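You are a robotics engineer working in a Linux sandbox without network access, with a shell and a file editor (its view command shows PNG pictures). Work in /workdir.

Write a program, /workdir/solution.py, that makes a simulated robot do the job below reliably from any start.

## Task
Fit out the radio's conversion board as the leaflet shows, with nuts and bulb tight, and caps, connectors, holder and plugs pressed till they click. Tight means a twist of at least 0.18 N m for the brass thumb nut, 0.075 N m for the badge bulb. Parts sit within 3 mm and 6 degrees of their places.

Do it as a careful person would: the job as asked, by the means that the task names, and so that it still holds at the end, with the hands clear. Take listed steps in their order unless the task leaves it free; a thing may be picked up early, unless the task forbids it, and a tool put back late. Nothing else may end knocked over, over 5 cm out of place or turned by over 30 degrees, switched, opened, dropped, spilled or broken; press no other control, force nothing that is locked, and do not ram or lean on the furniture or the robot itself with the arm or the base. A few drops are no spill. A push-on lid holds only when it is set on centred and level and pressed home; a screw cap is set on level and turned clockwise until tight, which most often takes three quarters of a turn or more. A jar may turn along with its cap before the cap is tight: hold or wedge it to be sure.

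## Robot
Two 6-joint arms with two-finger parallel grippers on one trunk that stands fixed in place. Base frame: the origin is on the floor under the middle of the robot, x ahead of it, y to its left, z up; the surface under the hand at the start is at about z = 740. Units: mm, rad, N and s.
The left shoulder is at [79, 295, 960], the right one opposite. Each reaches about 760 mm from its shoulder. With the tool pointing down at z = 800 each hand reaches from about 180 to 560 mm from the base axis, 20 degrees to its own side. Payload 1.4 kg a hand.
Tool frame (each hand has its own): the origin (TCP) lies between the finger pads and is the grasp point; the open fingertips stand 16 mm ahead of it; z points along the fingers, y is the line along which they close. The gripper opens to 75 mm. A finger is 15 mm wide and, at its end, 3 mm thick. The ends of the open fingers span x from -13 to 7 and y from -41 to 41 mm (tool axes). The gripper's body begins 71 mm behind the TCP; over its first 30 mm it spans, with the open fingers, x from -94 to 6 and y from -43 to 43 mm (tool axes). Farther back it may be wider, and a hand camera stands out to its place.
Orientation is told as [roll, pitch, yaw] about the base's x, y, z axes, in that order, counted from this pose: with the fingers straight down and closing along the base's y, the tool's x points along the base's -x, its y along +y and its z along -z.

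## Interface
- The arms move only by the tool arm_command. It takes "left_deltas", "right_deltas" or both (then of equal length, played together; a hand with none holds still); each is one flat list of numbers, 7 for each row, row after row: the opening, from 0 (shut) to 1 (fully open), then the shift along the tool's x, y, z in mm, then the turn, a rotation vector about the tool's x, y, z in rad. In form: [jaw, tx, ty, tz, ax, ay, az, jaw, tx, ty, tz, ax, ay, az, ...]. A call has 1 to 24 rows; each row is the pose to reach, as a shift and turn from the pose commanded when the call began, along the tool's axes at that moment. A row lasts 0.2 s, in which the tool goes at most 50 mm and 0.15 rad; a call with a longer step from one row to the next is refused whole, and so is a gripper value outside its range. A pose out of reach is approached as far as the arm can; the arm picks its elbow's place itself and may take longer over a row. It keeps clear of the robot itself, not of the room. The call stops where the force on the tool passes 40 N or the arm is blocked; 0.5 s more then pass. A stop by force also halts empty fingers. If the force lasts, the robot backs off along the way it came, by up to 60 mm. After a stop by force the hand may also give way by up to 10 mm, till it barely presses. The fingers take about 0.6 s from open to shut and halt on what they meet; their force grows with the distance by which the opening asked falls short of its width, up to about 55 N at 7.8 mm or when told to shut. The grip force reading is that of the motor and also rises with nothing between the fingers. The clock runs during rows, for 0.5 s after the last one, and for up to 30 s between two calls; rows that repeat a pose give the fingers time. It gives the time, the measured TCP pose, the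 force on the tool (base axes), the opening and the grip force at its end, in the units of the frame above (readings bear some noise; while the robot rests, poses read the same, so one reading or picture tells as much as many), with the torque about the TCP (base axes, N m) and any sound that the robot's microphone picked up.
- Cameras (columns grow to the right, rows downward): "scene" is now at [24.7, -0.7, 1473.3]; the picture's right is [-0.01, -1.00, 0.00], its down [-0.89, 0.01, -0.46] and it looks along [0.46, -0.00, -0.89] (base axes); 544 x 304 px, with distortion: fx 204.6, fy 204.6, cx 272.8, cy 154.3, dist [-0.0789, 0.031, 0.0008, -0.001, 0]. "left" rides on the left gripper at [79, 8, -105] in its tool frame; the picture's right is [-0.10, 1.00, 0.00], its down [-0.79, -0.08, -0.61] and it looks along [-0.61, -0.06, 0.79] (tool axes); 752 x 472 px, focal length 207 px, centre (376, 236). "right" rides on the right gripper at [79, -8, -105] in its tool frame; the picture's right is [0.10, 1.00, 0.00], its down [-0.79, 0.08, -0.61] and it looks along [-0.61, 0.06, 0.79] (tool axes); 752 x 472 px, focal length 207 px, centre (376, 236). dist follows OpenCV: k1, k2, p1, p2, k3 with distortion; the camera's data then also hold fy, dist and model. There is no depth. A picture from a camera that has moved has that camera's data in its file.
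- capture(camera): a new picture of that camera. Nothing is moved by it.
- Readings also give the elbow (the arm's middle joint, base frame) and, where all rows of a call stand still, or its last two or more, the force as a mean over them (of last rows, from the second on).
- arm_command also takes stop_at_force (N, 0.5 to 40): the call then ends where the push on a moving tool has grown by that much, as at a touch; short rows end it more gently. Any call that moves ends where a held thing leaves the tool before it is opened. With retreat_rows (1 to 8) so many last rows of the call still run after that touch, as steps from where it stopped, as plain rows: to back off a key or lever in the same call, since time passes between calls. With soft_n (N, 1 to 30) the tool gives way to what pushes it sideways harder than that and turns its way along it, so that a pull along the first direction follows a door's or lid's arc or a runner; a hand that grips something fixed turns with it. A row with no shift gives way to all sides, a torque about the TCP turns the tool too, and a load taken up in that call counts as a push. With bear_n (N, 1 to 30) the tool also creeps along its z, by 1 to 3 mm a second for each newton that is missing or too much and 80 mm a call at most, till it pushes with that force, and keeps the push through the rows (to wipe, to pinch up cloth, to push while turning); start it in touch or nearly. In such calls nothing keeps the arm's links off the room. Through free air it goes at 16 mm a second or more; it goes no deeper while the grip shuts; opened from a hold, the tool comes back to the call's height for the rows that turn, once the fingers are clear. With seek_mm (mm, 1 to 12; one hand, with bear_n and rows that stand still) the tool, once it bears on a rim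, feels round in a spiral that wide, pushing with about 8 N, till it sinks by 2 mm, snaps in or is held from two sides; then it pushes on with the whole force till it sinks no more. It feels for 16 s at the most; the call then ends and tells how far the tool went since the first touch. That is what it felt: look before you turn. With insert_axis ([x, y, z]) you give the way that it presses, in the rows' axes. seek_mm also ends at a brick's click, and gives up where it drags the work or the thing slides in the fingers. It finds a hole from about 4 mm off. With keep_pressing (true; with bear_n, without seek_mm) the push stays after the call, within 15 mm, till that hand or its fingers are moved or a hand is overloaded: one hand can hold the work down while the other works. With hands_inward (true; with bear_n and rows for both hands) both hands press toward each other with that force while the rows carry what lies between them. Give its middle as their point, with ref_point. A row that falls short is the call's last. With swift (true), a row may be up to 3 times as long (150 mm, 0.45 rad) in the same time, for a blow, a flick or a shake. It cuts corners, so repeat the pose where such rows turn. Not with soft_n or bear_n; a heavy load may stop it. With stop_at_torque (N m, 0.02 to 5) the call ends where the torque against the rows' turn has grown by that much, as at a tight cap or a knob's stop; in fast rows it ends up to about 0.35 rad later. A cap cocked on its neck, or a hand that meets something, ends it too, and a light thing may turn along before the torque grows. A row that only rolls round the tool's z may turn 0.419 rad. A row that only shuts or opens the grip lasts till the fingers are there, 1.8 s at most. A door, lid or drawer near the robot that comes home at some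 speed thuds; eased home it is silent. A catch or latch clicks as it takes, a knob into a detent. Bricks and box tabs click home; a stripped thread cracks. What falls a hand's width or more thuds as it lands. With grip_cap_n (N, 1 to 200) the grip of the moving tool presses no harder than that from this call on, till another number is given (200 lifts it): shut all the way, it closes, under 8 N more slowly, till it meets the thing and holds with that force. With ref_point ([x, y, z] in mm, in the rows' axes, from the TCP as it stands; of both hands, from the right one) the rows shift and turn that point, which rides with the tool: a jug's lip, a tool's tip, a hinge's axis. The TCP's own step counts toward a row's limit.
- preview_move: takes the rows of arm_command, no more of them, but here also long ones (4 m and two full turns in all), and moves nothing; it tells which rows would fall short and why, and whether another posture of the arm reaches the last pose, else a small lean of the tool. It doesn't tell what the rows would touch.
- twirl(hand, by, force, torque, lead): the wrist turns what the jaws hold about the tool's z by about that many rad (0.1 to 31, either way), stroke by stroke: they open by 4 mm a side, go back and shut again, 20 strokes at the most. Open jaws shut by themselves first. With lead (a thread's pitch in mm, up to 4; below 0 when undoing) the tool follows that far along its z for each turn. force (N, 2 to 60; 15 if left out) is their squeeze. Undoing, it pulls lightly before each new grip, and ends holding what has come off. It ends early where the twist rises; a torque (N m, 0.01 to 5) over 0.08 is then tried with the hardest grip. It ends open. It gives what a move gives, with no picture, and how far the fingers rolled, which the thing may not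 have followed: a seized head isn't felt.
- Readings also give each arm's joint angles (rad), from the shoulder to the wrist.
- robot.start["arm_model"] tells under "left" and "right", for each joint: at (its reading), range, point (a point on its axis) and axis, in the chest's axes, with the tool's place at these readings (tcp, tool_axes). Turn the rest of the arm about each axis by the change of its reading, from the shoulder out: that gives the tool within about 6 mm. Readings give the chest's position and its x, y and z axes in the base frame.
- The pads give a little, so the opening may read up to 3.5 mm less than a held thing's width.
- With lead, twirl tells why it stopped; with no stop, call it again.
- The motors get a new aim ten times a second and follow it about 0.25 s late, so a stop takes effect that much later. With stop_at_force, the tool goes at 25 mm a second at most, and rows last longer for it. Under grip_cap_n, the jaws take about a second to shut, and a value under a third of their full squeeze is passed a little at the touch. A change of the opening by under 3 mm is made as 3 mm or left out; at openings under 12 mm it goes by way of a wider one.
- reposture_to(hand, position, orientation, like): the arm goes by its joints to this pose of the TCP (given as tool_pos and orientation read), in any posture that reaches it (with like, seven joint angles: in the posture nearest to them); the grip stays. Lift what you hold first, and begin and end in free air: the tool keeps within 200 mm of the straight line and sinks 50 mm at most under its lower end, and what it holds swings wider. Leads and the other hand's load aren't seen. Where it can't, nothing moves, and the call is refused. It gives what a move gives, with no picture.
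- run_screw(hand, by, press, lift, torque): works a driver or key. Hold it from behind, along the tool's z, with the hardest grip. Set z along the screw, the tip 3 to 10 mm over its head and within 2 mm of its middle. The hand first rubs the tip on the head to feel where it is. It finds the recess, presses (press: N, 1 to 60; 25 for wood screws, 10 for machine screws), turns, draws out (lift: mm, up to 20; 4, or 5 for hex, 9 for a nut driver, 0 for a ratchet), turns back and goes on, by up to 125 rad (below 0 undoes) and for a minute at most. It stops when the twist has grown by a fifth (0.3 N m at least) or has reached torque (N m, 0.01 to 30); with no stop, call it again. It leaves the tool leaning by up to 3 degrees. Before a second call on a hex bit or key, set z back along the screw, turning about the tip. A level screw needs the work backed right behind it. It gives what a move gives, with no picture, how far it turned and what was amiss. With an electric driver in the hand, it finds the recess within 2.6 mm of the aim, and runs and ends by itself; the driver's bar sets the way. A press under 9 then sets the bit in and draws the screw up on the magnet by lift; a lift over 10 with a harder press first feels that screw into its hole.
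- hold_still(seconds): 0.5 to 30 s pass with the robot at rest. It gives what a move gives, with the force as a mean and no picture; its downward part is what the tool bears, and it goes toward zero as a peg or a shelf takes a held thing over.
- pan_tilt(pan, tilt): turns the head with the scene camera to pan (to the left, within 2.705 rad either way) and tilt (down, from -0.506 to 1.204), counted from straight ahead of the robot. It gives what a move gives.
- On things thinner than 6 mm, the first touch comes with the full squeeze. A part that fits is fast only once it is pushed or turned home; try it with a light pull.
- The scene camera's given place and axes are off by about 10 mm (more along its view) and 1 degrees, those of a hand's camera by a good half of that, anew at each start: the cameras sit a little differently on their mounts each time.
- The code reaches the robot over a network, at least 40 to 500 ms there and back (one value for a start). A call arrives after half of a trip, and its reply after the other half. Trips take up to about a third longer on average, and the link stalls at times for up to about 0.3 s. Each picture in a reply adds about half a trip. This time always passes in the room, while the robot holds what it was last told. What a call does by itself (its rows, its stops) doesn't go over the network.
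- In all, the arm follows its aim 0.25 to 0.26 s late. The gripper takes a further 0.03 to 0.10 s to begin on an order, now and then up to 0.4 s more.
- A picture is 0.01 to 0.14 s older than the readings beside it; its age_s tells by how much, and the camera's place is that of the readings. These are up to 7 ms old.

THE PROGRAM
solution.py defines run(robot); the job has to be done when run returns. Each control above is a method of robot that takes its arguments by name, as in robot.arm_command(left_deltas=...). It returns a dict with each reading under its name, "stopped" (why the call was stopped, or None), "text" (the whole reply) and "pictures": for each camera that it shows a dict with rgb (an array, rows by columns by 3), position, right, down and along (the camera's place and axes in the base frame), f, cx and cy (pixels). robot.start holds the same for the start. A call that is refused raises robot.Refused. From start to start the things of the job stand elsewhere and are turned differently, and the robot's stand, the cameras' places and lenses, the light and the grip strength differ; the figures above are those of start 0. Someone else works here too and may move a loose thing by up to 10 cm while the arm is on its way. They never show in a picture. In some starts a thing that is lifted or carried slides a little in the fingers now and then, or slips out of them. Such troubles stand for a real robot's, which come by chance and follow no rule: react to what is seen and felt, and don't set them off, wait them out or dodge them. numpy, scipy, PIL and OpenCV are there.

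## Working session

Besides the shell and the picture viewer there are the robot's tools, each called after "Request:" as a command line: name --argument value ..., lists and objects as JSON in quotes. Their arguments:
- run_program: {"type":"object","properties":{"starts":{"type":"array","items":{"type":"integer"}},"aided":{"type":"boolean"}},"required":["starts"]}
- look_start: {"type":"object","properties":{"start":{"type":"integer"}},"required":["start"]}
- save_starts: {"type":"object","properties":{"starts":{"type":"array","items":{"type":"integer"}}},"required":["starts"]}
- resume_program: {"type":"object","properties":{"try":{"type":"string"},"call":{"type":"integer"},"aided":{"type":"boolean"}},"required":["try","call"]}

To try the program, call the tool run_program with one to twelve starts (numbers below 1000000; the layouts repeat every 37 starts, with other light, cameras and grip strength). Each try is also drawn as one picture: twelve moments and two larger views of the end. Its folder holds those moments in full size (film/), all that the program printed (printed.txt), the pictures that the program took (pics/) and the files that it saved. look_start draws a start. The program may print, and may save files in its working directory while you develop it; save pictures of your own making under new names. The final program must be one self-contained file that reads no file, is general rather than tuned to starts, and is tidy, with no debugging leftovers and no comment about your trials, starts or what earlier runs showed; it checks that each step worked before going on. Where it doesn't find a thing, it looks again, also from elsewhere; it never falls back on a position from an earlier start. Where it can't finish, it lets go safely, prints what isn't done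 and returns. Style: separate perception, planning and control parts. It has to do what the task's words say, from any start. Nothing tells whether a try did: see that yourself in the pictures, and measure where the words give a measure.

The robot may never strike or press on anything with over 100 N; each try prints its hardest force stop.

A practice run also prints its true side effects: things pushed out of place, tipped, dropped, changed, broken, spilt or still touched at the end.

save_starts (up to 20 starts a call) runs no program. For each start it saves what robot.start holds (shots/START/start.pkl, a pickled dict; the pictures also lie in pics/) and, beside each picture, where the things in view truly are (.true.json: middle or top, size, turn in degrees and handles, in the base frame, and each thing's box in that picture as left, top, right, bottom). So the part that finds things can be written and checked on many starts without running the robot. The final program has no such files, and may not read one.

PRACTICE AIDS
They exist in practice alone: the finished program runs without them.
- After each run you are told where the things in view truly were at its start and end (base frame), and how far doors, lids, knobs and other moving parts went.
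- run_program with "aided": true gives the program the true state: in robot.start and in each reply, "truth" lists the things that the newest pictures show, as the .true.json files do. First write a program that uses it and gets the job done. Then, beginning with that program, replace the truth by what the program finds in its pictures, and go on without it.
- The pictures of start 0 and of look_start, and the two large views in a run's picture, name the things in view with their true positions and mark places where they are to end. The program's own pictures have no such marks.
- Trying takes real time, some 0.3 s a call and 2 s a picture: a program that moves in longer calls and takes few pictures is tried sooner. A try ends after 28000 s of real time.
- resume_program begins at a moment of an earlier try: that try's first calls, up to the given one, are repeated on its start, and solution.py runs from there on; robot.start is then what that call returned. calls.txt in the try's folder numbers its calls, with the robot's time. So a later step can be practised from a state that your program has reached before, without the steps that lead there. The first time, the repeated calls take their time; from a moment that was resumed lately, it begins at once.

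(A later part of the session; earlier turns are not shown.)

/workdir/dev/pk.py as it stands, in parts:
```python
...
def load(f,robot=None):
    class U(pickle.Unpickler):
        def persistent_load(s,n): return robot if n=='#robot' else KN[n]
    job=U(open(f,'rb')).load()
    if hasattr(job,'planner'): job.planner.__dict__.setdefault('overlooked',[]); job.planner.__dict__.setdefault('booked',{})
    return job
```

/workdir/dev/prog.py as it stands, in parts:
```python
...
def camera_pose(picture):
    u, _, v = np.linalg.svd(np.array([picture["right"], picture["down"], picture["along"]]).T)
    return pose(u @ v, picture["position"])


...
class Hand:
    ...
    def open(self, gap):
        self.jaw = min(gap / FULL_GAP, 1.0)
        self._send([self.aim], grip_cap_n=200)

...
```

```bash
cd /workdir; sed -n 150,354p src/b_models.py; sed -n 292,330p src/f_planning.py
```

```text
def finger(side, gap):
    return [Prism([(x, side * (gap / 2 + y), z) for z, rear, thick in FINGER[levels]
                   for x in (FINGER_FRONT, rear) for y in (0, thick)], GREY, sharp=sharp, shade=0)
            for levels, sharp in ((slice(0, 3), True), (slice(2, 4), True), (slice(3, 5), False))]


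FINGER_SOLIDS = {side: finger(side, 0) for side in (1, -1)}
PALM_SOLIDS = [block((-44, 0), (100, 90), -100, -62, GREY)]
CAMERA_AT = np.array([79.0, 0.0, -105.0])
TRUNK_FRONT, TRUNK_TOP, SHOULDER_RADIUS = 168.0, 868.0, 76.0     # with the margin that the arms keep


def _finger_balls():
    for z in (13.8, 11, 7.5, 4, 0, -5, -11, -18, -26, -35, -45, -55):
        rear, thick = (np.interp(-z, -FINGER[:, 0], FINGER[:, k]) for k in (1, 2))
        r = thick / 2
        for x in np.linspace(FINGER_FRONT - r, rear + r, int((FINGER_FRONT - rear) / thick) + 2):
            yield x, r, z, r


FINGER_BALLS = np.array(list(_finger_balls()))
PALM_BALLS = np.array(
    [(x, y, z, 10) for x in np.linspace(-85, -3, 6) for y in np.linspace(-36, 36, 5) for z in (-71, -92)]
    + [(-88, y, -68, 15) for y in np.linspace(-32, 32, 5)]
    + [(-44, 0, z, r) for z, r in ((-125, 36), (-165, 36), (-205, 40), (-240, 48))]
    + [(x, 0, -126, 13) for x in (10, 30, 50)] + [(86, y, -115, 21.5) for y in (-8, 8)])


def gripper_balls(gap):
    """Spheres (x, y, z, radius) that fill the gripper, in the tool frame."""
    balls = FINGER_BALLS + (0, gap / 2, 0, 0)
    return np.vstack([balls, balls * (1, -1, 1, 1), PALM_BALLS])


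def gripper_bodies(tool, gap):
    return [(PALM_SOLIDS, tool)] + [(solids, tool @ pose(p=(0, side * gap / 2, 0)))
                                    for side, solids in FINGER_SOLIDS.items()]


@dataclass(frozen=True)
class Grip:
    """Where a part is held: the fingers close along its "x" or "y" over `point`,
    which then lies `depth` ahead of the TCP."""
    axis: str
    width: float
    point: tuple
    depth: float


@dataclass(frozen=True)
class Thread:
    """How a part is screwed home."""
    pitch: float
    squeeze: float
    tight: float    # the twist that counts as tight, with a margin
    limit: float    # the rise of the twist at which a stroke is stopped
    push: float     # on the last turn, so that what the part is screwed into doesn't turn along


UPRIGHT, UPSIDE_DOWN, ON_SIDE, ON_BACK = np.eye(3), rot("x", np.pi), rot("y", np.pi / 2), rot("x", -np.pi / 2)
ON_NECK_AND_RIM = rot("y", 49 * DEG)
ON_PIN = rot("y", np.array([67, 50]) * DEG)     # a plug whose stiff cord holds its tail up


@dataclass(eq=False)
class Kind:
    """A kind of thing. Its frame stands at the middle of its foot, as it is fitted."""
    name: str
    solids: list
    palette: tuple = ()         # the colours by which it is spotted
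    count: int = 1
    rests: tuple = (UPRIGHT,)   # the ways in which it can lie, the usual one first
    turns: int = 1              # how often it looks the same in a turn about z; 0 if round
    grips: tuple = ()
    squeeze: float = 40.0
    entry: float = 0.0          # how deep it goes into its place
    approach: float = 12.0      # from how far over that it has to come straight down
    retreat: float = 16.0       # how far the open fingers draw back from it before they rise
    stop: float = 0.0           # how far over its seat it rests till it is pressed or screwed
    capture: float = 2.0        # from how far aside it still slides in
    clicks: bool = False
    thread: Thread = None
    self_righting: float = 0.0  # the lean from which it safely settles upright
    lean: float = 0.0           # how far it may lean about its x when it is taken or let go
    tilt_cost: float = 0.3      # how much a tool tilted by 45 degrees hampers fitting it
    cord_free: tuple = ()       # sizes of the areas round its middle in which the cord would be caught

    def __post_init__(self):
        self.corners = np.vstack([s.corners for s in self.solids])
        self.low, self.high = self.corners.min(0), self.corners.max(0)
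        self.middle = (self.low + self.high) / 2
        self.radius = norm(self.corners - self.middle, axis=1).max()

    @property
    def hull(self):
        """Points that fill its bounding box."""
        ticks = [np.linspace(a, b, int((b - a) / 16) + 2) for a, b in zip(self.low, self.high)]
        return np.stack(np.meshgrid(*ticks), -1).reshape(-1, 3)

    def resting(self, R, xy, floor=TABLE):
        """The pose with axes R and the middle over xy, touching the floor."""
        middle, lowest = R @ self.middle, (R[..., 2, :] @ self.corners.T).min(-1)
        return pose(R, (np.asarray(xy) @ np.eye(2, 3) - middle) * (1, 1, 0)
                    + np.multiply.outer(floor - lowest, UP))


BOARD_TOP, POST_TOP, STUD_TOP, PCB = 15.0, 41.0, 75.0, 1.6
AMP_AT, TRAY_AT, SEAT_AT = np.array([-62.65, -44.9]), np.array([-58.5, 52.5]), (86, 50.5)
CLIPS_AT, STUDS_AT = [(44, -52), (100, -52)], [TRAY_AT + (0, y) for y in (34, -34)]
AMP_HOLES = [(x, y) for y in (32, -32) for x in (-49, 49)]
SOCKETS_AT, JACK_AT = [(-18, -27), (18, -27)], (-42, 0)
CORD_ROOT, CORD_LENGTH = np.array([-65.0, 0.0, 17.0]), 230.0    # from the power supply to the plug

OPEN_FINGERS = Kind("open fingers", finger(1, FULL_GAP) + finger(-1, FULL_GAP))
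BOARD = Kind("board", [
    block((0, 0), (260, 190), 3, BOARD_TOP, MDF),
    *[rod(AMP_AT + xy, 1.8, BOARD_TOP, POST_TOP, WHITE) for xy in AMP_HOLES],
    *[rod(xy, 2.7, BOARD_TOP, STUD_TOP, STEEL, sharp=False) for xy in STUDS_AT],
    *fence(TRAY_AT, (112.8, 44.7), 4.1, BOARD_TOP, 22, (165, 120, 72), 2, shade=0.5),
    *[s for xy in CLIPS_AT for s in fence(xy, (30.9, 20.8), 3, BOARD_TOP, 20.2, (135, 128, 122), 1.2, shade=0.6)],
    rod(SEAT_AT, 18, BOARD_TOP, 27, WHITE), hole(SEAT_AT, 9.1, 27, (100, 85, 65))])
LEAFLET = Kind("leaflet", [
    Prism([(x, y, z) for x, z in outline for y in (-212, 212)], colour, sharp=sharp, shade=0.1)
    for outline, colour, sharp in ((((0, 0), (0, 4), (75, 124), (76, 122)), WHITE, True),
                                   (((75, 124), (76, 122), (170, 276), (171, 274)), WHITE, False),
                                   (((2, 0), (171, 272), (175, 0)), MDF, False))])
STAND = Kind("stand", [
    block((0, 0), (40, 100), 0, 17, WOOD),
    hole((0, 27), 9.75, 17, (120, 90, 55)), hole((0, -27), 7.5, 17, (120, 90, 55))], (WOOD,))
SPACER = Kind("spacer", [
    rod((0, 0), 6, 0, 14, WHITE), *[hole((0, 0), 2.3, z, (90, 85, 75)) for z in (0, 14)]],
    (WHITE, CREAM), count=4, rests=(UPRIGHT, ON_SIDE), turns=0, grips=(Grip("y", 12, (0, 0, 8), 9),),
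    entry=26, self_righting=25 * DEG)
AMP = Kind("amplifier", [
    block((0, 0), (110, 76), 0, PCB, RED), *[hole(xy, 2.45, PCB, MAT) for xy in AMP_HOLES],
    block((0, 9), (38, 26), PCB, 23, (16, 14, 12)), block((46, 0), (15.4, 28.5), PCB, 2.1, BLUE),
    rod(JACK_AT, 7, PCB, 13, BLACK), hole(JACK_AT, 3.5, 13, (8, 6, 6)),
    *[s for xy in SOCKETS_AT for s in fence(xy, (15.6, 10.6), 2.25, PCB, 8.8, GREEN, 1, shade=0.6)],
    *[rod((x, y), 4, PCB, 9.7, STEEL) for x in (-27, 27) for y in (-11, 24.3)]],
    (RED, BLACK, GREEN, BLUE), grips=(Grip("y", 26, (0, 9, 15), 6), Grip("x", 38, (0, 7, 17), 8)), squeeze=50, entry=12)
CAP = Kind("cap", [
    *lathe([(0, 5.9), (13.1, 5.9), (15, 4)], BLACK, shade=0.6), hole((0, 0), 2.7, 0, (22, 20, 18))],
    (BLACK,), count=4, rests=(ON_SIDE, UPRIGHT, UPSIDE_DOWN), turns=0, grips=(Grip("y", 12, (0, 0, 7.5), 9.5),),
    squeeze=55, entry=10.4, stop=1.5, clicks=True, self_righting=25 * DEG)
TERMINAL = Kind("terminal block", [
    block((0, 0), (15.2, 10.2), 0, 7, GREEN), block((0, 0), (17, 13), 7, 22, GREEN),
    *[block((x, y), (4, 0.1), 10, 15, (35, 50, 25)) for x in (-4, 4) for y in (-6.5, 6.5)],
    *[hole((x, 0), 2.5, 22, STEEL) for x in (-4, 4)]],
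    (GREEN,), count=2, rests=(ON_BACK, UPRIGHT, ON_SIDE, UPSIDE_DOWN), turns=2,
    grips=(Grip("x", 17, (0, 0, 15), 9), Grip("y", 13, (0, 0, 15), 9)),
    squeeze=55, entry=7, stop=6, capture=1.5, clicks=True, self_righting=10 * DEG, tilt_cost=0.8)
SUPPLY = Kind("power supply", [
    Prism(slab((0, 0), (110, 42.3), 1.5, 30.5) + slab((0, 0), (107, 39.3), 0, 32), BLACK),
    block((-60, 0), (10, 7.5), 13, 20.5, BLACK),
    *[block(xy, size, 32, 32.1, PRINT, sharp=False) for xy, size in (((32, -1), (24, 7.5)), ((-18, 10), (57, 4)))]],
    (BLACK,), grips=tuple(Grip("y", 43, (x, 0, 21), 3) for x in (0, -17, 17, -28, 28)), squeeze=55, entry=5.6,
    approach=58, lean=20 * DEG, cord_free=((90, 66),))
BAR = Kind("clamp bar", [
    block((0, 0), (22, 90), 0, 12, WOOD),
    *[hole((0, y), 3.65, z, (60, 50, 35)) for y in (-34, 34) for z in (0, 12)]],
    (WOOD,), rests=(UPRIGHT, ON_SIDE), turns=2, grips=(Grip("x", 22, (0, 0, 6.5), 9.5),), entry=28,
    cord_free=((22, 88), (42, 28)))
NUT = Kind("thumb nut", [
    *lathe([(0, 7.7), (7, 7.7), (7, 13), (15, 13)], BRASS, shade=0.55, glint=GLINTING_BRASS),
    *[hole((0, 0), 3.1, z, (30, 25, 10)) for z in (0, 15)]],
    (BRASS, GLINTING_BRASS), count=2, rests=(UPRIGHT, UPSIDE_DOWN, ON_SIDE, ON_NECK_AND_RIM), turns=0,
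    grips=(Grip("y", 26, (0, 0, 11), 8),), entry=16, stop=5.5, thread=Thread(1.0, 50, 0.35, 0.4, 0),
    cord_free=((36, 22), (22, 36)))
PLUG = Kind("plug", [
    rod((0, 0), 2.75, 0, 9, STEEL, sharp=False),
    *lathe([(9, 5.8), (30.5, 5.8), (30.5, 4.2), (40.5, 2.4)], BLACK)],
    (BLACK,), rests=(ON_SIDE, *ON_PIN), turns=0, grips=(Grip("y", 11.6, (0, 0, 21), 9.5),),
    squeeze=55, entry=9, retreat=70, stop=8, clicks=True)
LEVER = Kind("lever connector", [
    block((0, 0), (30, 20), 0, 12.5, DARK_GREEN),
    *[block((5.67 * i, 0), (4.3, 16.3), 12.5, 14, WHITE) for i in range(-2, 3)]],
    (DARK_GREEN, PALE_GREEN, WHITE), count=2, rests=(UPRIGHT, ON_BACK, ON_SIDE, UPSIDE_DOWN), turns=2,
    grips=(Grip("y", 20, (0, 0, 11.5), 10), Grip("x", 30, (0, 0, 11.5), 10)),
    squeeze=55, entry=5, stop=4, capture=1.5, clicks=True)
HOLDER = Kind("lamp holder", [
    *lathe([(0, 9), (11, 9), (11, 13.1), (45.3, 13.1)], WHITE, shade=0.3),
    hole((0, 0), 6.3, 45.3, (140, 125, 110))],
    (WHITE, CREAM), rests=(ON_SIDE, UPRIGHT, UPSIDE_DOWN), turns=0, grips=(Grip("y", 26, (0, 0, 30), 4),),
    squeeze=55, entry=11.5, stop=10, clicks=True, self_righting=8 * DEG)
BULB = Kind("bulb", [
    rod((0, 0), 5.9, 0, 20.4, STEEL, sharp=False),
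    *lathe([(20.4, 6.9), (26.6, 11.2), (46.3, 11.2), (52.6, 8.6), (56, 3.2)], CREAM, shade=0.1)],
    (WHITE, CREAM), rests=(ON_SIDE,), turns=0, grips=(Grip("y", 22.4, (0, 0, 37), 5.5),), squeeze=20,
    entry=18, stop=5, thread=Thread(2.0, 35, 0.1, 0.25, 22))

# Room on and beside the board that will be taken up.
FITTINGS = Kind("fittings", [
    block(AMP_AT, (110, 76), BOARD_TOP, 52, RED), block(TRAY_AT, (110, 43), BOARD_TOP, 47, BLACK),
    block(TRAY_AT, (26, 94), 47, STUD_TOP, WOOD)])
CORD_ARCH = Kind("cord", [Prism(
    [(-95, -60, 95), (-95, -30, 95), (-140, -60, 85), (-110, 20, 90), (-125, 58, 40), (-170, -40, 60),
     (-170, 55, 60), (-180, -40, 0), (-180, 55, 0), (-125, -60, 0), (-125, 58, 0)], BLACK)])
CORD_LANE = block((-237, 30), (214, 204), 0, 60, CORD)  # where cord and plug come to lie once the supply is in

AFTER_SUPPLY = (BAR, NUT, LEVER, HOLDER, BULB)
LOOSE_KINDS = (AMP, SUPPLY, STAND, BAR, LEVER, BULB, HOLDER, NUT, TERMINAL, PLUG, SPACER, CAP)


                    if kind.self_righting and abs(R[2, "xy".index(grip.axis)]) < 0.5]
        return len(rests), *map(np.array, zip(*layings))

    def _stopovers(self, thing, axes):
        """Spots, and the cost of holding the part there by arm, spot, laying, yaw and grasp."""
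        kind, grasps = thing.kind, grasps_of(thing.kind)
        spots, crowding = self._free_spots(thing, axes)
        tools = kind.resting(axes, (0, 0))[:, None] @ grasps.tool
        gap = grasps.width.max() + PICK_PLAY
        usable = ((abs(tools[..., 2, 1]) < 0.01) & (abs(tilt_of(tools)) < 61 * DEG)
                  & (lowest(tools, gripper_balls(gap)) > TABLE + 1))
        height = np.median(tools[usable][:, 2, 3])
        grid = pose(tool_axes(YAWS[:, None], TILTS), np.c_[spots, np.full(len(spots), height)][:, None, None])
        table = self.costs(grid.reshape(-1, 4, 4), gap, 30, [thing], min(3 + kind.radius / 4, 10), TABLE - 6, 0.08)
        table = table.reshape((2,) + grid.shape[:3]).astype("f4") + 0.1 * TILTS.astype("f4") ** 2
        yaw = np.round(np.arctan2(-tools[..., 0, 1], tools[..., 1, 1]) / YAWS[1]).astype(int)
        tilt = abs(tilt_of(tools)[..., None] - TILTS).argmin(-1)
        cost = table[:, :, (yaw[:, None] + np.arange(len(YAWS))[:, None]) % len(YAWS), tilt[:, None]]
        return spots, cost + (np.where(usable, 0, np.inf)[:, None] + crowding[..., None]).astype("f4")

    def next_leg(self, thing, goal):
        """The first leg of the cheapest way to the goal, over regrasps on the mat if need be."""
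        kind, grasps = thing.kind, grasps_of(thing.kind)
        starts, goals, leans = spins(kind, squared(thing)), spins(kind, goal), leans_of(kind)
        goals, leans = np.repeat(goals, len(leans), 0), np.tile(leans, (len(goals), 1, 1))
        pick, start = self._holds(thing, starts[:, None] @ grasps.tool, 0, PICK_PLAY, 30, 0.1)
        put, end = self._holds(thing, (goals @ leans)[:, None] @ grasps.tool, 3 * abs(leans[:, 2, 1:2]), RELEASE_PLAY,
                               kind.entry + kind.approach, kind.tilt_cost)
        if np.isinf(put.min()):
            raise Trouble(f"the place of the {kind.name} is out of reach")
        own = 1 + grasps.cost + self.blur(pick.shape)
        onward = put
        if np.isfinite(pick.min()) and (pick + own + put).min() > put.min() + 2.2:
            rests, axes, settles, risk = self._layings(kind)
            spots, stop = self._stopovers(thing, axes)
            for _ in range(3):
                value = (stop[:, :, :rests] + (own + onward).astype("f4")[:, None, None, None]).min((0, 4))
                if not kind.turns:
                    upright = axes[:rests, 2, 2] > 0.9
```

```bash
cd /workdir; cat src/e_scene.py; sed -n 280,293p src/f_planning.py
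```

```text
class Scene:
    """Everything that is known about the bench, kept up to date from the hand cameras."""
    CELL = 5.0
    CELLS = np.stack(np.meshgrid(np.arange(130, 850, CELL), np.arange(-720, 720, CELL), indexing="ij"), -1)

    def __init__(self, start):
        self.belief = Belief()
        self.arms = {name: Arm(self.belief, name, start) for name in ("left", "right")}
        self.board, self.leaflet = Thing(self.belief, BOARD), Thing(self.belief, LEAFLET)
        self.parts, self.board_missed = [], False
        self.mat = np.zeros(self.CELLS.shape[:2], bool)

    @property
    def things(self):
        return [t for t in (self.board, self.leaflet, *self.parts) if t.known]

    @property
    def wall(self):
        """The x of the wall behind the leaflet."""
        return self.leaflet.pose[0, 3] + LEAFLET.high[0] + 10

    def last_seen(self, kind):
        """The pose in which the only thing of its kind was last seen; at worst the board's."""
        return max([self.board] + [t for t in self.parts if t.kind is kind],
                   key=lambda t: (t.kind is kind, t.known)).pose

    @property
    def cord_root(self):
        """Where the cord leaves the power supply, and the direction in which it does."""
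        supply = self.last_seen(SUPPLY)
        return apply(supply, CORD_ROOT), -supply[:3, 0]

    def loose(self, kind):
        return [t for t in self.parts if t.kind is kind and t.loose]

    def tally(self, kind):
        return sum(t.kind is kind for t in self.things)

    def missing(self):
        return [kind for kind in LOOSE_KINDS if self.tally(kind) < kind.count]

    def surplus(self):
        """Loose things of a kind of which too many are known, the least well seen first."""
        for thing in sorted(self.parts, key=lambda t: -t.grain):
            if thing.loose and self.tally(thing.kind) > thing.kind.count:
                yield thing

    def spare(self, kind):
        """A thing of that kind that stands for nothing yet."""
        thing = next((t for t in self.parts if t.kind is kind and not t.known), None)
        if thing is None:
            thing = Thing(self.belief, kind)
            self.parts.append(thing)
        return thing

    def overview(self, picture):
        """Places board and leaflet roughly from the head camera; tells whether both were seen."""
        view = View(picture, camera_pose(picture))
        (board_score, board), (leaflet_score, leaflet) = find_board(view), find_leaflet(view)
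        self.board_missed = not (board_score > 0.5 and leaflet_score > 0.35)
        if not self.board_missed:
            self.board.put(self._as_before(board), [15, 15, 0.05, 1e-4, 1e-4, 2.5 * DEG])
            self.leaflet.put(leaflet, [7, 12, 0.05, 1e-4, 1e-4, 2 * DEG], self.board)
            self.leaflet.hand_to(None)
        return not self.board_missed

    def _as_before(self, M):
        """Of the two ways round of the board's outline, the one in which the board was known."""
        turned = self.board.known and M[:3, 0] @ self.board.pose[:3, 0] < 0
        return M @ pose(rot("z", np.pi * turned))

    def view_from(self, arm, picture):
        view = View(picture, arm.pose @ arm.mount)
        view.arm = arm
        return view

    def bodies_around(self, view, but=()):
        """The grippers and all things in the picture, bar some."""
        bodies = [b for arm in self.arms.values() if arm not in but
                  for b in gripper_bodies(arm.pose, arm.gap)]
        return bodies + [t.body for t in self.things if t not in but and self.in_view(view, t)]

    @staticmethod
    def in_view(view, thing):
        middle = thing.middle
        return view.shows(view.project(middle), -thing.kind.radius / view.pixel_size(middle))

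    def footprint(self, kind, M, margin):
        """The cells of the mat under a thing at M and within a margin round it."""
        local = apply(inv(M), np.dstack([self.CELLS, np.full(self.mat.shape, apply(M, kind.middle)[2])]))
        return np.maximum(kind.low - local, local - kind.high).max(-1) < margin

    def on_board(self, points):
        return (abs(apply(inv(self.board.pose), points)) < BOARD.high)[..., :2].all(-1)

    def off_lane(self, points):
        """How far points on the mat are from where the cord will lie."""
        return CORD_LANE.distance(apply(inv(self.board.pose), points[..., :2] @ np.eye(2, 3) + (TABLE + 30) * UP))

    def floor_under(self, point):
        return TABLE + BOARD_TOP * self.on_board(point)

    # ---- following what is known

    def measure(self, view, thing, slack=np.zeros(6), axes=np.eye(3), reach=16):
        """Fits a thing that may have moved by `slack` to the picture. Gives the fit and a
        function that adopts it, or None where too little of the thing shows."""
        if not self.in_view(view, thing):
            return None, None
        middle, noise, both = thing.middle, picture_noise(view, thing), np.kron(np.eye(2), axes)
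        A = adjoint(pose(p=-middle)) @ (thing.jacobian() - view.arm.jacobian(camera=True))
        spread = self.belief.spread(A) + noise + both @ np.diag(np.square(slack)) @ both.T
        family = [thing] + [t for t in self.things if t.rides_on(thing)]
        others = self.bodies_around(view, family + [view.arm] * (thing.kind is OPEN_FINGERS))
        doubt = search_reach(view, middle, thing.kind.radius, spread)
        move = rough_move(view, thing.pose, spread) if thing is self.board and doubt > 1.5 * reach else np.zeros(6)
        reach = min(doubt, reach)
        fit = fit_model(view, [t.body for t in family], others, middle, spread, reach, move, 0.8)
        if fit and fit.share < 0.72 and reach < 10 and thing.kind in (BOARD, AMP) and not thing.held:
            wide = fit_model(view, [t.body for t in family], others, middle, 9 * spread, 10, move, 0.8)
            fit = wide if wide and wide.share > fit.share + 0.03 else fit

        def adopt():
            thing.loosen(slack, axes)
            self.belief.update(A, fit.H, fit.g, noise)
            view.camera = view.arm.pose @ view.arm.mount
            return True

        return (fit, adopt) if fit and fit.count >= min(0.5 * thing.kind.radius + 6, 100) else (None, None)

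    def track(self, view, thing, slack=0.0, share=0.5, surprise=50, level=True, **search):
        """True if the thing is about where it was believed, False if not, None if unseen."""
        slacks = np.repeat([slack, min(slack / thing.kind.radius, 15 * DEG)], 3)
        fit, adopt = self.measure(view, thing, slacks * ((1, 1, 0, 0, 0, 1) if level else 1), **search)
        return fit and bool(fit.share > share and fit.surprise < surprise) and adopt()

    def track_propped(self, view, thing):
        """Follows a part that may rest on something, tilted."""
        return self.track(view, thing, 2 + thing.kind.radius / 20, 0.62, 10, level=False)

    def track_board(self, view):
        """Follows the board, and searches the whole picture where it is not found."""
        found = self.track(view, self.board, 0.15, 0.45, 20)
        if found is not None:
            found = bool(found or self.track(view, self.board, 2.5, 0.48) or self.track(view, self.board, 40, 0.6)
                         or self.track(view, self.board, 0.15, 0.3, 6))
            self.board_missed = not found
        return found

    def track_around(self, view, but):
        """Gets the camera's bearings from the board and the other things near by."""
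        self.track_board(view)
        for thing in self.parts:
            if thing.loose and thing is not but and view.pixel_size(thing.middle) < 0.06 * thing.kind.radius + 0.4:
                self.track(view, thing, 0.3, 0.6, 16)

    def track_held(self, view, thing):
        """Follows a part in the fingers, which may be as it was, have slid down or have turned too."""
        closing = view.arm.pose[:3, 1]
        level = unit(np.cross(closing, UP))
        axes, best, adopt, points = np.c_[level, closing, np.cross(level, closing)], 0.45, None, 0
        noise = 1 / thing.kind.radius   # of a share, as small parts have few edge points
        for aside, down, turn, handicap in ((0, 0, 0, 0), (0.6, 5, 0.7, 0.04 + noise), (1.5, 6, 6, 0.08 + 2.4 * noise)):
            fit, then = self.measure(view, thing, [aside, 0, down, 0, turn * DEG, 0], axes)
            if fit and fit.count > 0.7 * points:
                merit = fit.share - handicap - 0.1 * np.log(max(fit.surprise / 6, 1))
                points = max(points, fit.count)
                if merit > best:
                    best, adopt = merit, then
            if best > 0.68:
                break
        return adopt and adopt()

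    def track_fingers(self, view):
        """The wide open fingers tell how the camera sits on its gripper."""
        fingers = self.spare(OPEN_FINGERS)
        fingers.put(view.arm.pose, np.full(6, 1e-4), view.arm)
        found = self.track(view, fingers, share=0.55)
        fingers.known = False
        return found

    # ---- finding what is not

    def survey(self, view, grain=1.9):
        """Follows, forgets and finds the loose things that show in pixels finer than `grain`."""
        self.track_board(view)
        self.track(view, self.leaflet, share=0.4)
        doubted = []
        for thing in sorted(self.parts, key=lambda t: -t.kind.radius):
            if thing.loose and view.pixel_size(thing.middle) < grain:
                tracked, pixel = self.track(view, thing, 0.5), view.pixel_size(thing.middle)
                colours = self._colours_at(view, thing)
                if colours is not None and (not tracked or pixel < 0.8 * thing.grain):
                    doubted.append((thing, tracked or colours > 0.4 and pixel > 0.9 * thing.grain))
        for thing, _ in doubted:
            thing.known = False
        strange = unlike_mat(view.log)
        found = self._search(view, strange, grain)
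        for thing, plausible in doubted:
            twin = next((f for f in found if overlap(f[:2], (thing.kind, thing.pose))), None)
            if twin is None:
                thing.known = bool(plausible)
            elif twin[0] is thing.kind and (view.pixel_size(thing.middle) < 1.1 * thing.grain or not plausible):
                self._settle(view, thing, twin[1])
                found = [f for f in found if f is not twin]
            elif plausible and view.pixel_size(thing.middle) > thing.grain:
                thing.known = True
                found = [f for f in found if f is not twin]
        for kind, M in found:
            self._settle(view, self.spare(kind), M)
        self._chart_mat(view, strange)

    def _settle(self, view, thing, M):
        thing.put(M, at_rest(thing.kind, M, 20, 20 * DEG))
        thing.grain, thing.inspected = view.pixel_size(thing.middle), False
        thing.known = bool(self.track(view, thing, reach=5) or self.track_propped(view, thing))

    def shows_at(self, view, thing):
        """Whether both edges and colours tell that the thing is where it is supposed to be."""
        return (self._colours_at(view, thing) or 0) > 0.6 and self.track(view, thing, share=0.55)

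    def cord_by(self, view, thing):
        """Whether the cord lies on a part, or where the fingers would catch it with the part."""
        areas = [block((0, 0), size, 0, thing.kind.high[2], CORD) for size in thing.kind.cord_free]
        zone = silhouette(view, [(areas, thing.pose)], 0)
        zone &= ~silhouette(view, [t.body for t in self.things if t.kind in (AMP, LEAFLET)], 4)
        return (mismatch(view.log[zone], CORD) < 0.4).sum() * view.pixel_size(thing.middle) ** 2 > 25

    def _colours_at(self, view, thing):
        """The share of the thing's place that shows its colours; None unless in plain sight."""
        own = silhouette(view, [thing.body], 0)
        sight = norm(thing.middle - view.eye)
        nearer = [b for b in self.bodies_around(view, [thing, self.board, self.leaflet])
                  if norm(b[1][:3, 3] - view.eye) < sight + 20]
        seen = own & ~silhouette(view, nearer, 2) & ~blind_spot(view)
        if seen.sum() < max(0.75 * own.sum(), 25) or not view.shows(view.project(thing.middle), 15):
            return None
        return np.mean(np.min([mismatch(view.log[seen], c) for c in thing.kind.palette], axis=0) < 0.8)

    def _search(self, view, strange, grain):
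        """Kinds and poses that explain the patches of colour which no known thing covers."""
        found, wanted = [], self.missing()
        at_large = [k for k in LOOSE_KINDS if self.tally(k) - len(self.loose(k)) < k.count]
        known = [(t.kind, t.pose) for t in self.parts if t.loose]
        bodies = self.bodies_around(view)
        slab = silhouette(view, [(BOARD.solids[:1], self.board.pose)], 2)
        fittings = [(BOARD.solids[1:], M) if solids is BOARD.solids else (solids, M) for solids, M in bodies]
        hidden = silhouette(view, fittings, 2) | blind_spot(view)
        strange = np.where(slab, np.minimum(strange, mismatch(view.log, MDF)), strange)
        for palette in dict.fromkeys(kind.palette for kind in at_large):
            unlike = np.min([mismatch(view.log, colour) for colour in palette], axis=0)
            for tolerance in (0.9, 0.25):
                for blob in blobs((unlike < tolerance) & (unlike < strange) & ~hidden):
                    spot = view.on_level(blob.mean(0), TABLE + 10)
                    floor = self.floor_under(view.on_level(blob.mean(0), TABLE + BOARD_TOP + 6))
                    kinds = [k for k in at_large if k.palette == palette and (floor == TABLE or k in wanted)]
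                    plain = view.pixel_size(spot) < grain and self._on_bench(spot) and view.shows(blob, 2).all()
                    match = plain and recognise(view, kinds, blob, hidden, floor, bodies)
                    twins = [k for k in kinds if k in wanted and k.count > 1]   # two may touch each other
                    if plain and not match and view.pixel_size(spot) < 1:
                        match = recognise(view, twins, half_of(blob), hidden, floor, bodies)
                    if match and not any(overlap(match, other) for other in found + known):
                        found.append(match)
                        bodies.append((match[0].solids, match[1]))
                        hidden = hidden | silhouette(view, bodies[-1:], 2)
        return found

    def _on_bench(self, spot):
        x, y = spot[:2] - self.board.pose[:2, 3]
        return x > -290 and -545 < y < 480 and spot[0] < self.wall - 20 and stretch_to(spot) < 745

    def _chart_mat(self, view, strange):
        points = np.dstack([self.CELLS, np.full(self.mat.shape, TABLE)])
        uv = view.project(points)
        seen = view.shows(uv) & (norm(points - view.eye, axis=-1) < 2 * (view.eye[2] - TABLE))
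        u, v = uv[seen].astype(int).T
        bare = cv2.dilate(strange, np.ones((3, 3), "u1"))[v, u] < 0.95
        hidden = silhouette(view, self.bodies_around(view), 4) | blind_spot(view)
        self.mat[seen] = np.where(hidden[v, u], self.mat[seen], bare)


def recognise(view, kinds, blob, hidden, floor, others):
    """Tries the ways in which the kinds could make this blob; gives the best kind and pose."""
    tried, matches = [], []

    def attempt(kind, M, share):
        if any(k is kind and angle_between(kind, M, N) < 35 * DEG for k, N in tried):
            return
        tried.append((kind, M))
        middle, slack = apply(M, kind.middle), 2.5 + 0.06 * kind.radius
        spread = np.diag(np.square(np.maximum(at_rest(kind, M, slack, 12 * DEG), (0, 0, 1, DEG, DEG, 0))))
        fit = fit_model(view, [(kind.solids, M)], others, middle, spread,
                        min(search_reach(view, middle, kind.radius, spread), 12))
        if fit and fit.count >= 14 and fit.share > share:
            M = twist(fit.move, middle) @ M
            if not (kind is PLUG and lacks_cord(view, M, hidden)):
                matches.append((kind, M, fit.share))

    def best():
        points = np.vstack([apply(M, kind.corners) for kind, M, _ in matches])
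        return min(matches, key=lambda m: np.log(shading_error(view, (m[0].solids, m[1]), others, points)) - 0.8 * m[2])

    guesses = [(score, kind, M) for kind in kinds for score, M in guess_poses(view, kind, blob, hidden, floor)
               if not (on_pin(kind, M) and CAP in kinds)]   # end on, the two are too much alike
    guesses.sort(key=lambda guess: -guess[0])
    for score, kind, M in guesses:
        if score > max(0.45, guesses[0][0] - 0.17) and len(tried) < 8:
            attempt(kind, M, 0.48)
    if not matches:
        return None
    kind, M, _ = favourite = best()
    tried, matches = [(kind, M)], [favourite]
    outline = np.vstack([solid.corners for solid in kind.solids if solid.sharp])
    pivot = apply(M, (outline.min(0) + outline.max(0)) / 2)
    for turn in (np.pi, np.pi / 2, -np.pi / 2)[:3 if kind.radius < 16 else 1]:
        attempt(kind, twist(np.r_[0, 0, 0, turn * UP], pivot) @ M, 0.36)
    M = best()[1]
    rest = settled(kind, M, floor)
    seen, middle = apply(M, kind.middle), apply(rest, kind.middle)
    return kind, shifted(rest, view.on_level(view.project(seen), middle[2]) - middle)


def lacks_cord(view, M, hidden):
    """Whether it is plain to see that no cord leaves a plug at M."""
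    tail = block((0, 0), (22, 22), 39, 56, CORD)
    zone, middle = silhouette(view, [([tail], M)], 0), apply(M, tail.middle)
    plain = view.pixel_size(middle) < 1.4 and view.shows(view.project(middle), 10) and hidden[zone].mean() < 0.3
    return plain and (view.log[zone] @ (1, -1, 0) > 0.25).sum() < 8


def overlap(a, b):
    """Whether two things, each a kind and a pose, lie in the same place."""
    def inside(kind, M, other, N):
        point = apply(inv(N) @ M, kind.middle)
        return ((point > other.low - 3) & (point < other.high + 3)).all()
    return inside(*a, *b) or inside(*b, *a)


def angle_between(kind, M, N):
    """The least turn that makes a thing at M look as it would at N."""
    R = M[:3, :3].T @ N[:3, :3]
    if not kind.turns:
        return np.arccos(np.clip(R[2, 2], -1, 1))
    same = rot("z", np.arange(kind.turns) * 2 * np.pi / kind.turns)
    return Rotation.from_matrix(R @ same).magnitude().min()


def on_pin(kind, M):
    return kind is PLUG and M[2, 2] > 0.15


def at_rest(kind, M, shift, turn):
    """The spread of a thing's pose that rests at about M; a plug on its pin may lean more or less."""
    rise, lean = (2.0, 9 * DEG) if on_pin(kind, M) else (0.2, 0.6 * DEG)
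    return np.array([shift, shift, rise, lean, lean, turn])


def settled(kind, M, floor=TABLE):
    """The resting pose next to M."""
    up = M[2, :3]
    rest = max((*kind.rests, UPRIGHT, UPSIDE_DOWN), key=lambda R: R[2, 2] * up[2] + norm(R[2, :2]) * norm(up[:2]))
    if not kind.turns and abs(rest[2, 2]) < 0.7:
        R = rot("z", np.arctan2(M[1, 2], M[0, 2])) @ rest
    else:
        k = abs(up).argmax()
        R = Rotation.align_vectors(UP, M[:3, k] * np.sign(up[k]))[0].as_matrix() @ M[:3, :3]
    return kind.resting(R, apply(M, kind.middle)[:2], floor)


        return cost[:, None, None] + 0.8 * (1 + (unit(spots - root)[:, None, None] * poses[..., :2, 2]).sum(-1))

    def has_room_for(self, thing):
        return np.isfinite(self._free_spots(thing, thing.pose[None, :3, :3])[1]).any()

    @staticmethod
    def _layings(kind):
        """Axes in which a part may be let go on the mat, with the rest that it then takes."""
        rests = [R for R in kind.rests if R is kind.rests[0] or R is UPRIGHT]
        layings = [(R, k, 0.0) for k, R in enumerate(rests)]
        layings += [(R @ rot(grip.axis, share * kind.self_righting), k, 0.5 * share ** 2)
                    for k, R in enumerate(rests) for grip in kind.grips for share in (-1, -0.6, 0.6, 1)
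                    if kind.self_righting and abs(R[2, "xy".index(grip.axis)]) < 0.5]
        return len(rests), *map(np.array, zip(*layings))
```

```bash
cd /workdir; ls runs/048_start33/pics | grep png | sort -n | awk -F_ '{printf "%s%s ",$1,substr($2,1,1)}' | head -c 2500; python - <<'E'
import cv2,numpy as np
a=cv2.imread('/workdir/runs/049_start33/pics/000_left.png'); print(a.shape)
b=cv2.imread('/workdir/runs/049_start33/pics/000_scene.png')
cv2.imwrite('/workdir/v/a.png',cv2.resize(a,None,fx=1.7,fy=1.7,interpolation=cv2.INTER_CUBIC))
E
```

```text
000l 000r 000s 005s 007l 010l 012l 015l 017l 020l 026r 028r 031r 033r 036r 038r 041r 044r 048r 050r 056r 059r 062r 067r 069r 072r 074r 077r 081r 087l 090l 095l 097l 099l 102l 106l 110l 115r 118r 121r 124r 126r 128r 131r 135r 138r 142r 145r 149r 151r 153r 156r 159r 163r 166r 169r 172r 174r 176r 181r 185r 187r 189r 193r 196r 198r 204r 208l 211l 216l 219l 221l 223l 234l 236l 239l 242l 245l 247l 252l 255l 258l 261l 263l 265l 267l 277l 281r 284r 287r 290r 296l 300r 302r 305r 308r 310r 316r 320l 323l 326l 329l 331l 333l 342l 347r 349r 352r 355r 359r 362r 367r 370l 373l 377l 379l 381l 384l 393l 395l 397l 400l 403l 406l 411l 414r 416r 419r 422r 426r 431r 433r 438l 441l 446l 449l 454l 456l 459l 462l 466l 469l 471l 473l 482l 484l 486l 488l 490l 492l 495l 498l 505l 511l 516l 521l 523l 525l 527l 529l 531l 534l 538l 541l 547l 549l 552l 556l 558l 560l 562l 571l 574l 578l 582l 584l 589l 591l 594l 597l 599l 604l 606l 610l 613l 615l 620l 622l 625l 628l 630l 635l 638l 640l 642l 645l 647l 649l 651l 653l 655l 657l 659l 661l 663l 665l 667l 669l 671l 673l 676l 678l 680l 682l 684l 686l 688l 690l 692l 694l 696l 698l 700l 702l 704l 706l 708l 712l 715l 718l 720l 722l 724l 726l 728l 730l 732l 734l 736l 738l 740l 744r 747l 749l 751l 753l 756r 759l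 761l 763l 765l 768r 771l 773l 775l 777l 781r 784l 786l 788l 790l 793r 796l 798l 800l 802l 805r 808l 810l 812l 814l 817l 820l 822l 824l 826l 828l 830l 833l 836l 839l 844l 846l 848l 852l 859l 863l 867l 874l 880l 885l 889l 892l 895l 901l 905l 907l 909l 913l 921l 925l 933l 938l 945l 950l 954l 958l 961l 964l 967l 969l 971l 979l 984l 990l 996l 1004l 1011l 1017l 1021l 1023l 1026l 1029l 1032l 1034l 1036l 1040l 1046l 1050l 1055l 1059l 1068l 1073l 1078l 1080l 1082l 1084l 1087l 1090l 1094l 1096l 1098l 1101l 1104l 1107l 1110l 1112l 1115l 1119l 1122l 1125l 1128l 1132l 1137l 1143l 1145l 1147l 1149l 1152l 1155l 1157l 1162l 1164l 1167l 1170l 1174l 1177l 1179l 1181l 1185l 1189l 1193l 1198l 1205l 1212l 1217l 1221l 1224l 1227l 1231l 1233l 1235l 1239l 1246l 1251l 1257l 1263l 1271l 1276l 1281l 1284l 1287l 1290l 1292l 1294l 1302l 1310l 1318l 1326l 1334l (472, 752, 3)
```

View /workdir/v/a.png

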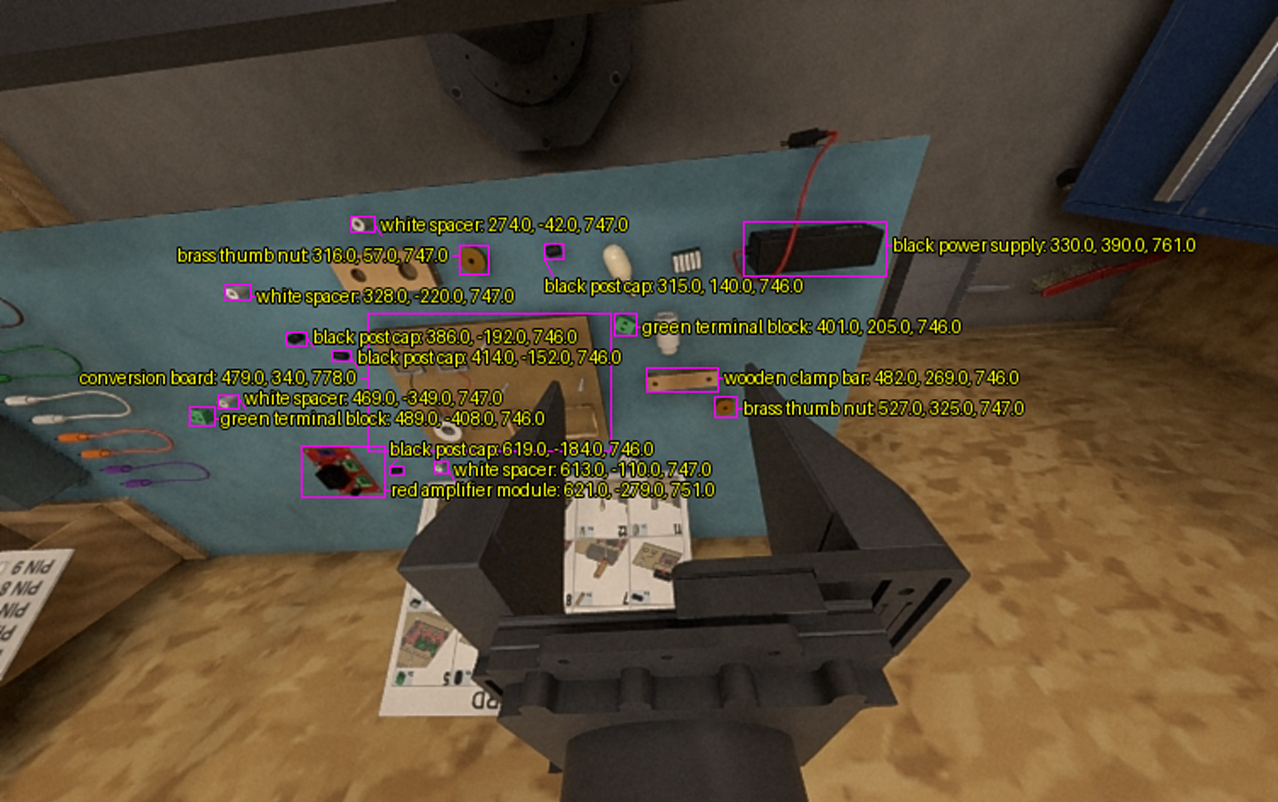

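```bash
cd /workdir; cat > dev/pz.py <<'E'
# pz.py RUN x,y,z span name...   crops of a plain run's pictures round a world point
import sys,json,cv2,numpy as np
run=sys.argv[1]; P=np.array(list(map(float,sys.argv[2].split(',')))); span=float(sys.argv[3]); out=[]
for n in sys.argv[4:]:
    side={'l':'left','r':'right','s':'scene'}[n[-1]]; f=f'/workdir/runs/{run}/pics/{int(n[:-1]):03d}_{side}'
    im=cv2.imread(f+'.png'); j=json.load(open(f+'.json')); d=P-j['position']; z=d@j['along']
    u,v=j['cx']+j['f']*(d@j['right'])/z,j['cy']+j['f']*(d@j['down'])/z; w=min(span*j['f']/abs(z),600)
    s=420/w; c=cv2.warpAffine(im,np.array([[s,0,210-s*u],[0,s,160-s*v]]),(420,320),flags=cv2.INTER_CUBIC)
    c=(255*(c/255.)**0.6).astype('u1'); cv2.putText(c,n,(4,16),0,.55,(0,255,255),1); out.append(c)
while len(out)%3: out.append(0*out[0])
cv2.imwrite('/workdir/v/a.png',np.vstack([np.hstack(out[i:i+3]) for i in range(0,len(out),3)]))
E
python dev/pz.py 048_start33 330,380,760 300 15l 17l 20l 87l 90l 511l 516l 521l 523l; python - <<'E'
import json,glob
for f in sorted(glob.glob('/workdir/shots/*/pics/*scene.true.json')+glob.glob('/workdir/shots/*/*scene.true.json'))[:1]:
    print(f, json.load(open(f)) if 0 else '')
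E
ls shots | sort -n | tr '\n' ' '
```

```text
/workdir/shots/0/pics/000_scene.true.json 
0 1 2 3 4 5 6 7 8 9 10 11 12 13 14 15 16 17 18 19 20 21 22 23 24 25 26 27 28 29 30 31 
```

View /workdir/v/a.png

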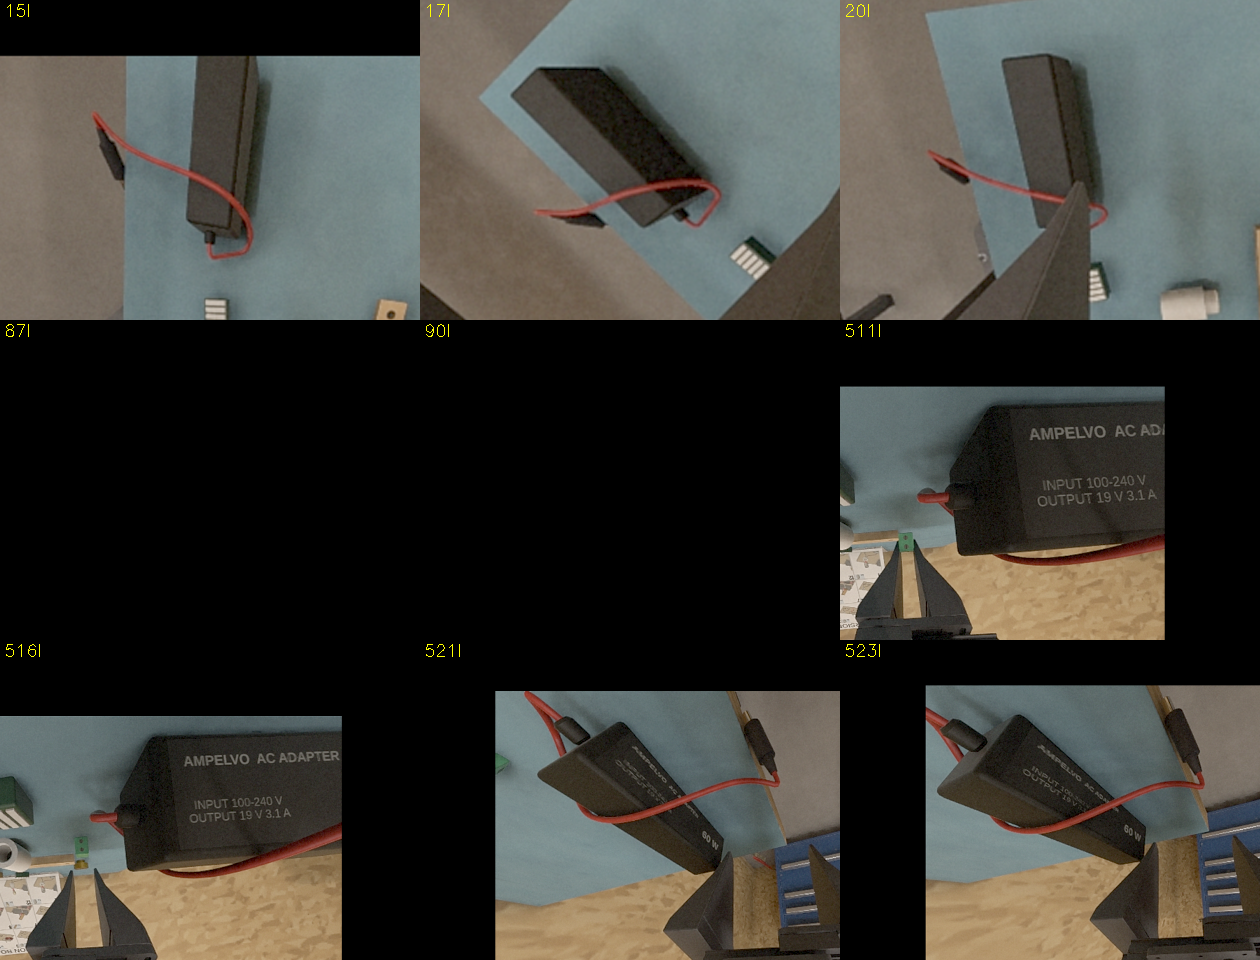

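```bash
cd /workdir; python - <<'E'
import cv2,numpy as np
out=[]
for n in (839,844,848,852,859,863,867,885,892,895,901,909,925,945,964,971):
    im=cv2.imread(f'/workdir/runs/048_start33/pics/{n}_left.png'); c=cv2.resize(im[:400,100:652],(320,232),interpolation=cv2.INTER_AREA); c=(255*(c/255.)**0.7).astype('u1'); cv2.putText(c,str(n),(4,16),0,.55,(0,255,255),1); out.append(c)
cv2.imwrite('v/a.png',np.vstack([np.hstack(out[i:i+4]) for i in range(0,16,4)]))
E
grep -n "def guess_poses" -A62 src/d_vision.py; grep -n "^PRINT\|PRINT" src/b_models.py
```

```text
337:def guess_poses(view, kind, blob, hidden, floor):
338-    """Resting poses whose silhouettes overlap the blob, as (overlap, pose), the best first."""
339-    centre = blob.mean(0)
340-    spot = view.on_level(centre, floor + min(kind.high - kind.low) / 2)
341-    spread = view.project(spot + kind.radius * np.vstack([np.eye(3), -np.eye(3)])) - centre
342-    half = 1.15 * norm(spread, axis=0) / np.sqrt(2) + 1
343-    cell = np.maximum(half / 15, 0.7)
344-    uv = centre + np.mgrid[-15:16, -15:16].reshape(2, -1).T * cell
345-    rays, area = view.rays(uv), len(blob) / cell.prod()
346-    field = np.zeros(hidden.shape, "f4")
347-    field[blob[:, 1].astype(int), blob[:, 0].astype(int)] = 1
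348-    shape = [s for s in kind.solids if s.bulky and s.sharp]
349-    guesses = []
350-    for rank, rest in enumerate(kind.rests):
351-        turns = kind.turns if abs(rest[2, 2]) > 0.7 else 1
352-        for n, yaw in enumerate(np.arange(0, 360 / turns, 15) if turns else [0]):
353-            R = rot("z", yaw * DEG) @ rest
354-            M = kind.resting(R, spot[:2], floor)
355-            covered = uv[cast(view.eye, rays, [(shape, M)])[2] == 0]
356-            if n == 0 and not 0.25 < area / (len(covered) + 1) < 3:
357-                break
358-            z = apply(M, kind.middle)[2]
359-            slide = view.on_level(centre, z) - view.on_level(covered.mean(0), z)
360-            u, v = np.clip(covered + centre - covered.mean(0), 0, view.size - 1).astype(int).T
361-            common = field[v, u].sum()
362-            overlap = common / (area + len(covered) - 0.7 * hidden[v, u].sum() - common)
363-            guesses.append((overlap - 0.06 * (rank > 0), shifted(M, slide)))
364-    return sorted(guesses, key=lambda guess: -guess[0])
365-
366-
367-def shading_error(view, thing_body, others, points):
368-    """What is left between picture and model around the points, once the brightness of the
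369-    body and of its ground are matched."""
370-    uv = view.project(points)
371-    low, high = uv.min(0) - 2, uv.max(0) + 2
372-    cell = max((high - low).max() / 70, 0.5)
373-    grid = np.dstack(np.meshgrid(*[np.arange(a, b, cell) for a, b in zip(low, high)]))
374-    _, colour, which = cast(view.eye, view.rays(grid).reshape(-1, 3), [thing_body] + others)
375-    blur = (0.7 / cell, 0.7 / cell, 0)
376-    inside = ndimage.gaussian_filter((which == 0).reshape(grid.shape[:2] + (1,)).astype("f4"), blur)
377-    left = view.sample(grid) - log_colour(ndimage.gaussian_filter(colour.reshape(grid.shape[:2] + (3,)), blur))
378-    ramp = (grid - grid.mean((0, 1))) / (high - low)
379-    terms = np.dstack([inside, 1 - inside, ramp * (1 - inside)]).reshape(-1, 4)
380-    left = left.reshape(-1, 3)
381-    left = left - terms @ np.linalg.lstsq(terms, left, rcond=None)[0]
382-    return np.minimum(((left - 0.6 * left.mean(1, keepdims=True)) ** 2).sum(1), 0.1).mean()
383-
384-
10:GLINTING_BRASS, PRINT, PALE_GREEN, CORD = (205, 158, 52), (105, 95, 78), (100, 112, 86), (128, 40, 29)
306:    *[block(xy, size, 32, 32.1, PRINT, sharp=False) for xy, size in (((32, -1), (24, 7.5)), ((-18, 10), (57, 4)))]],
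```

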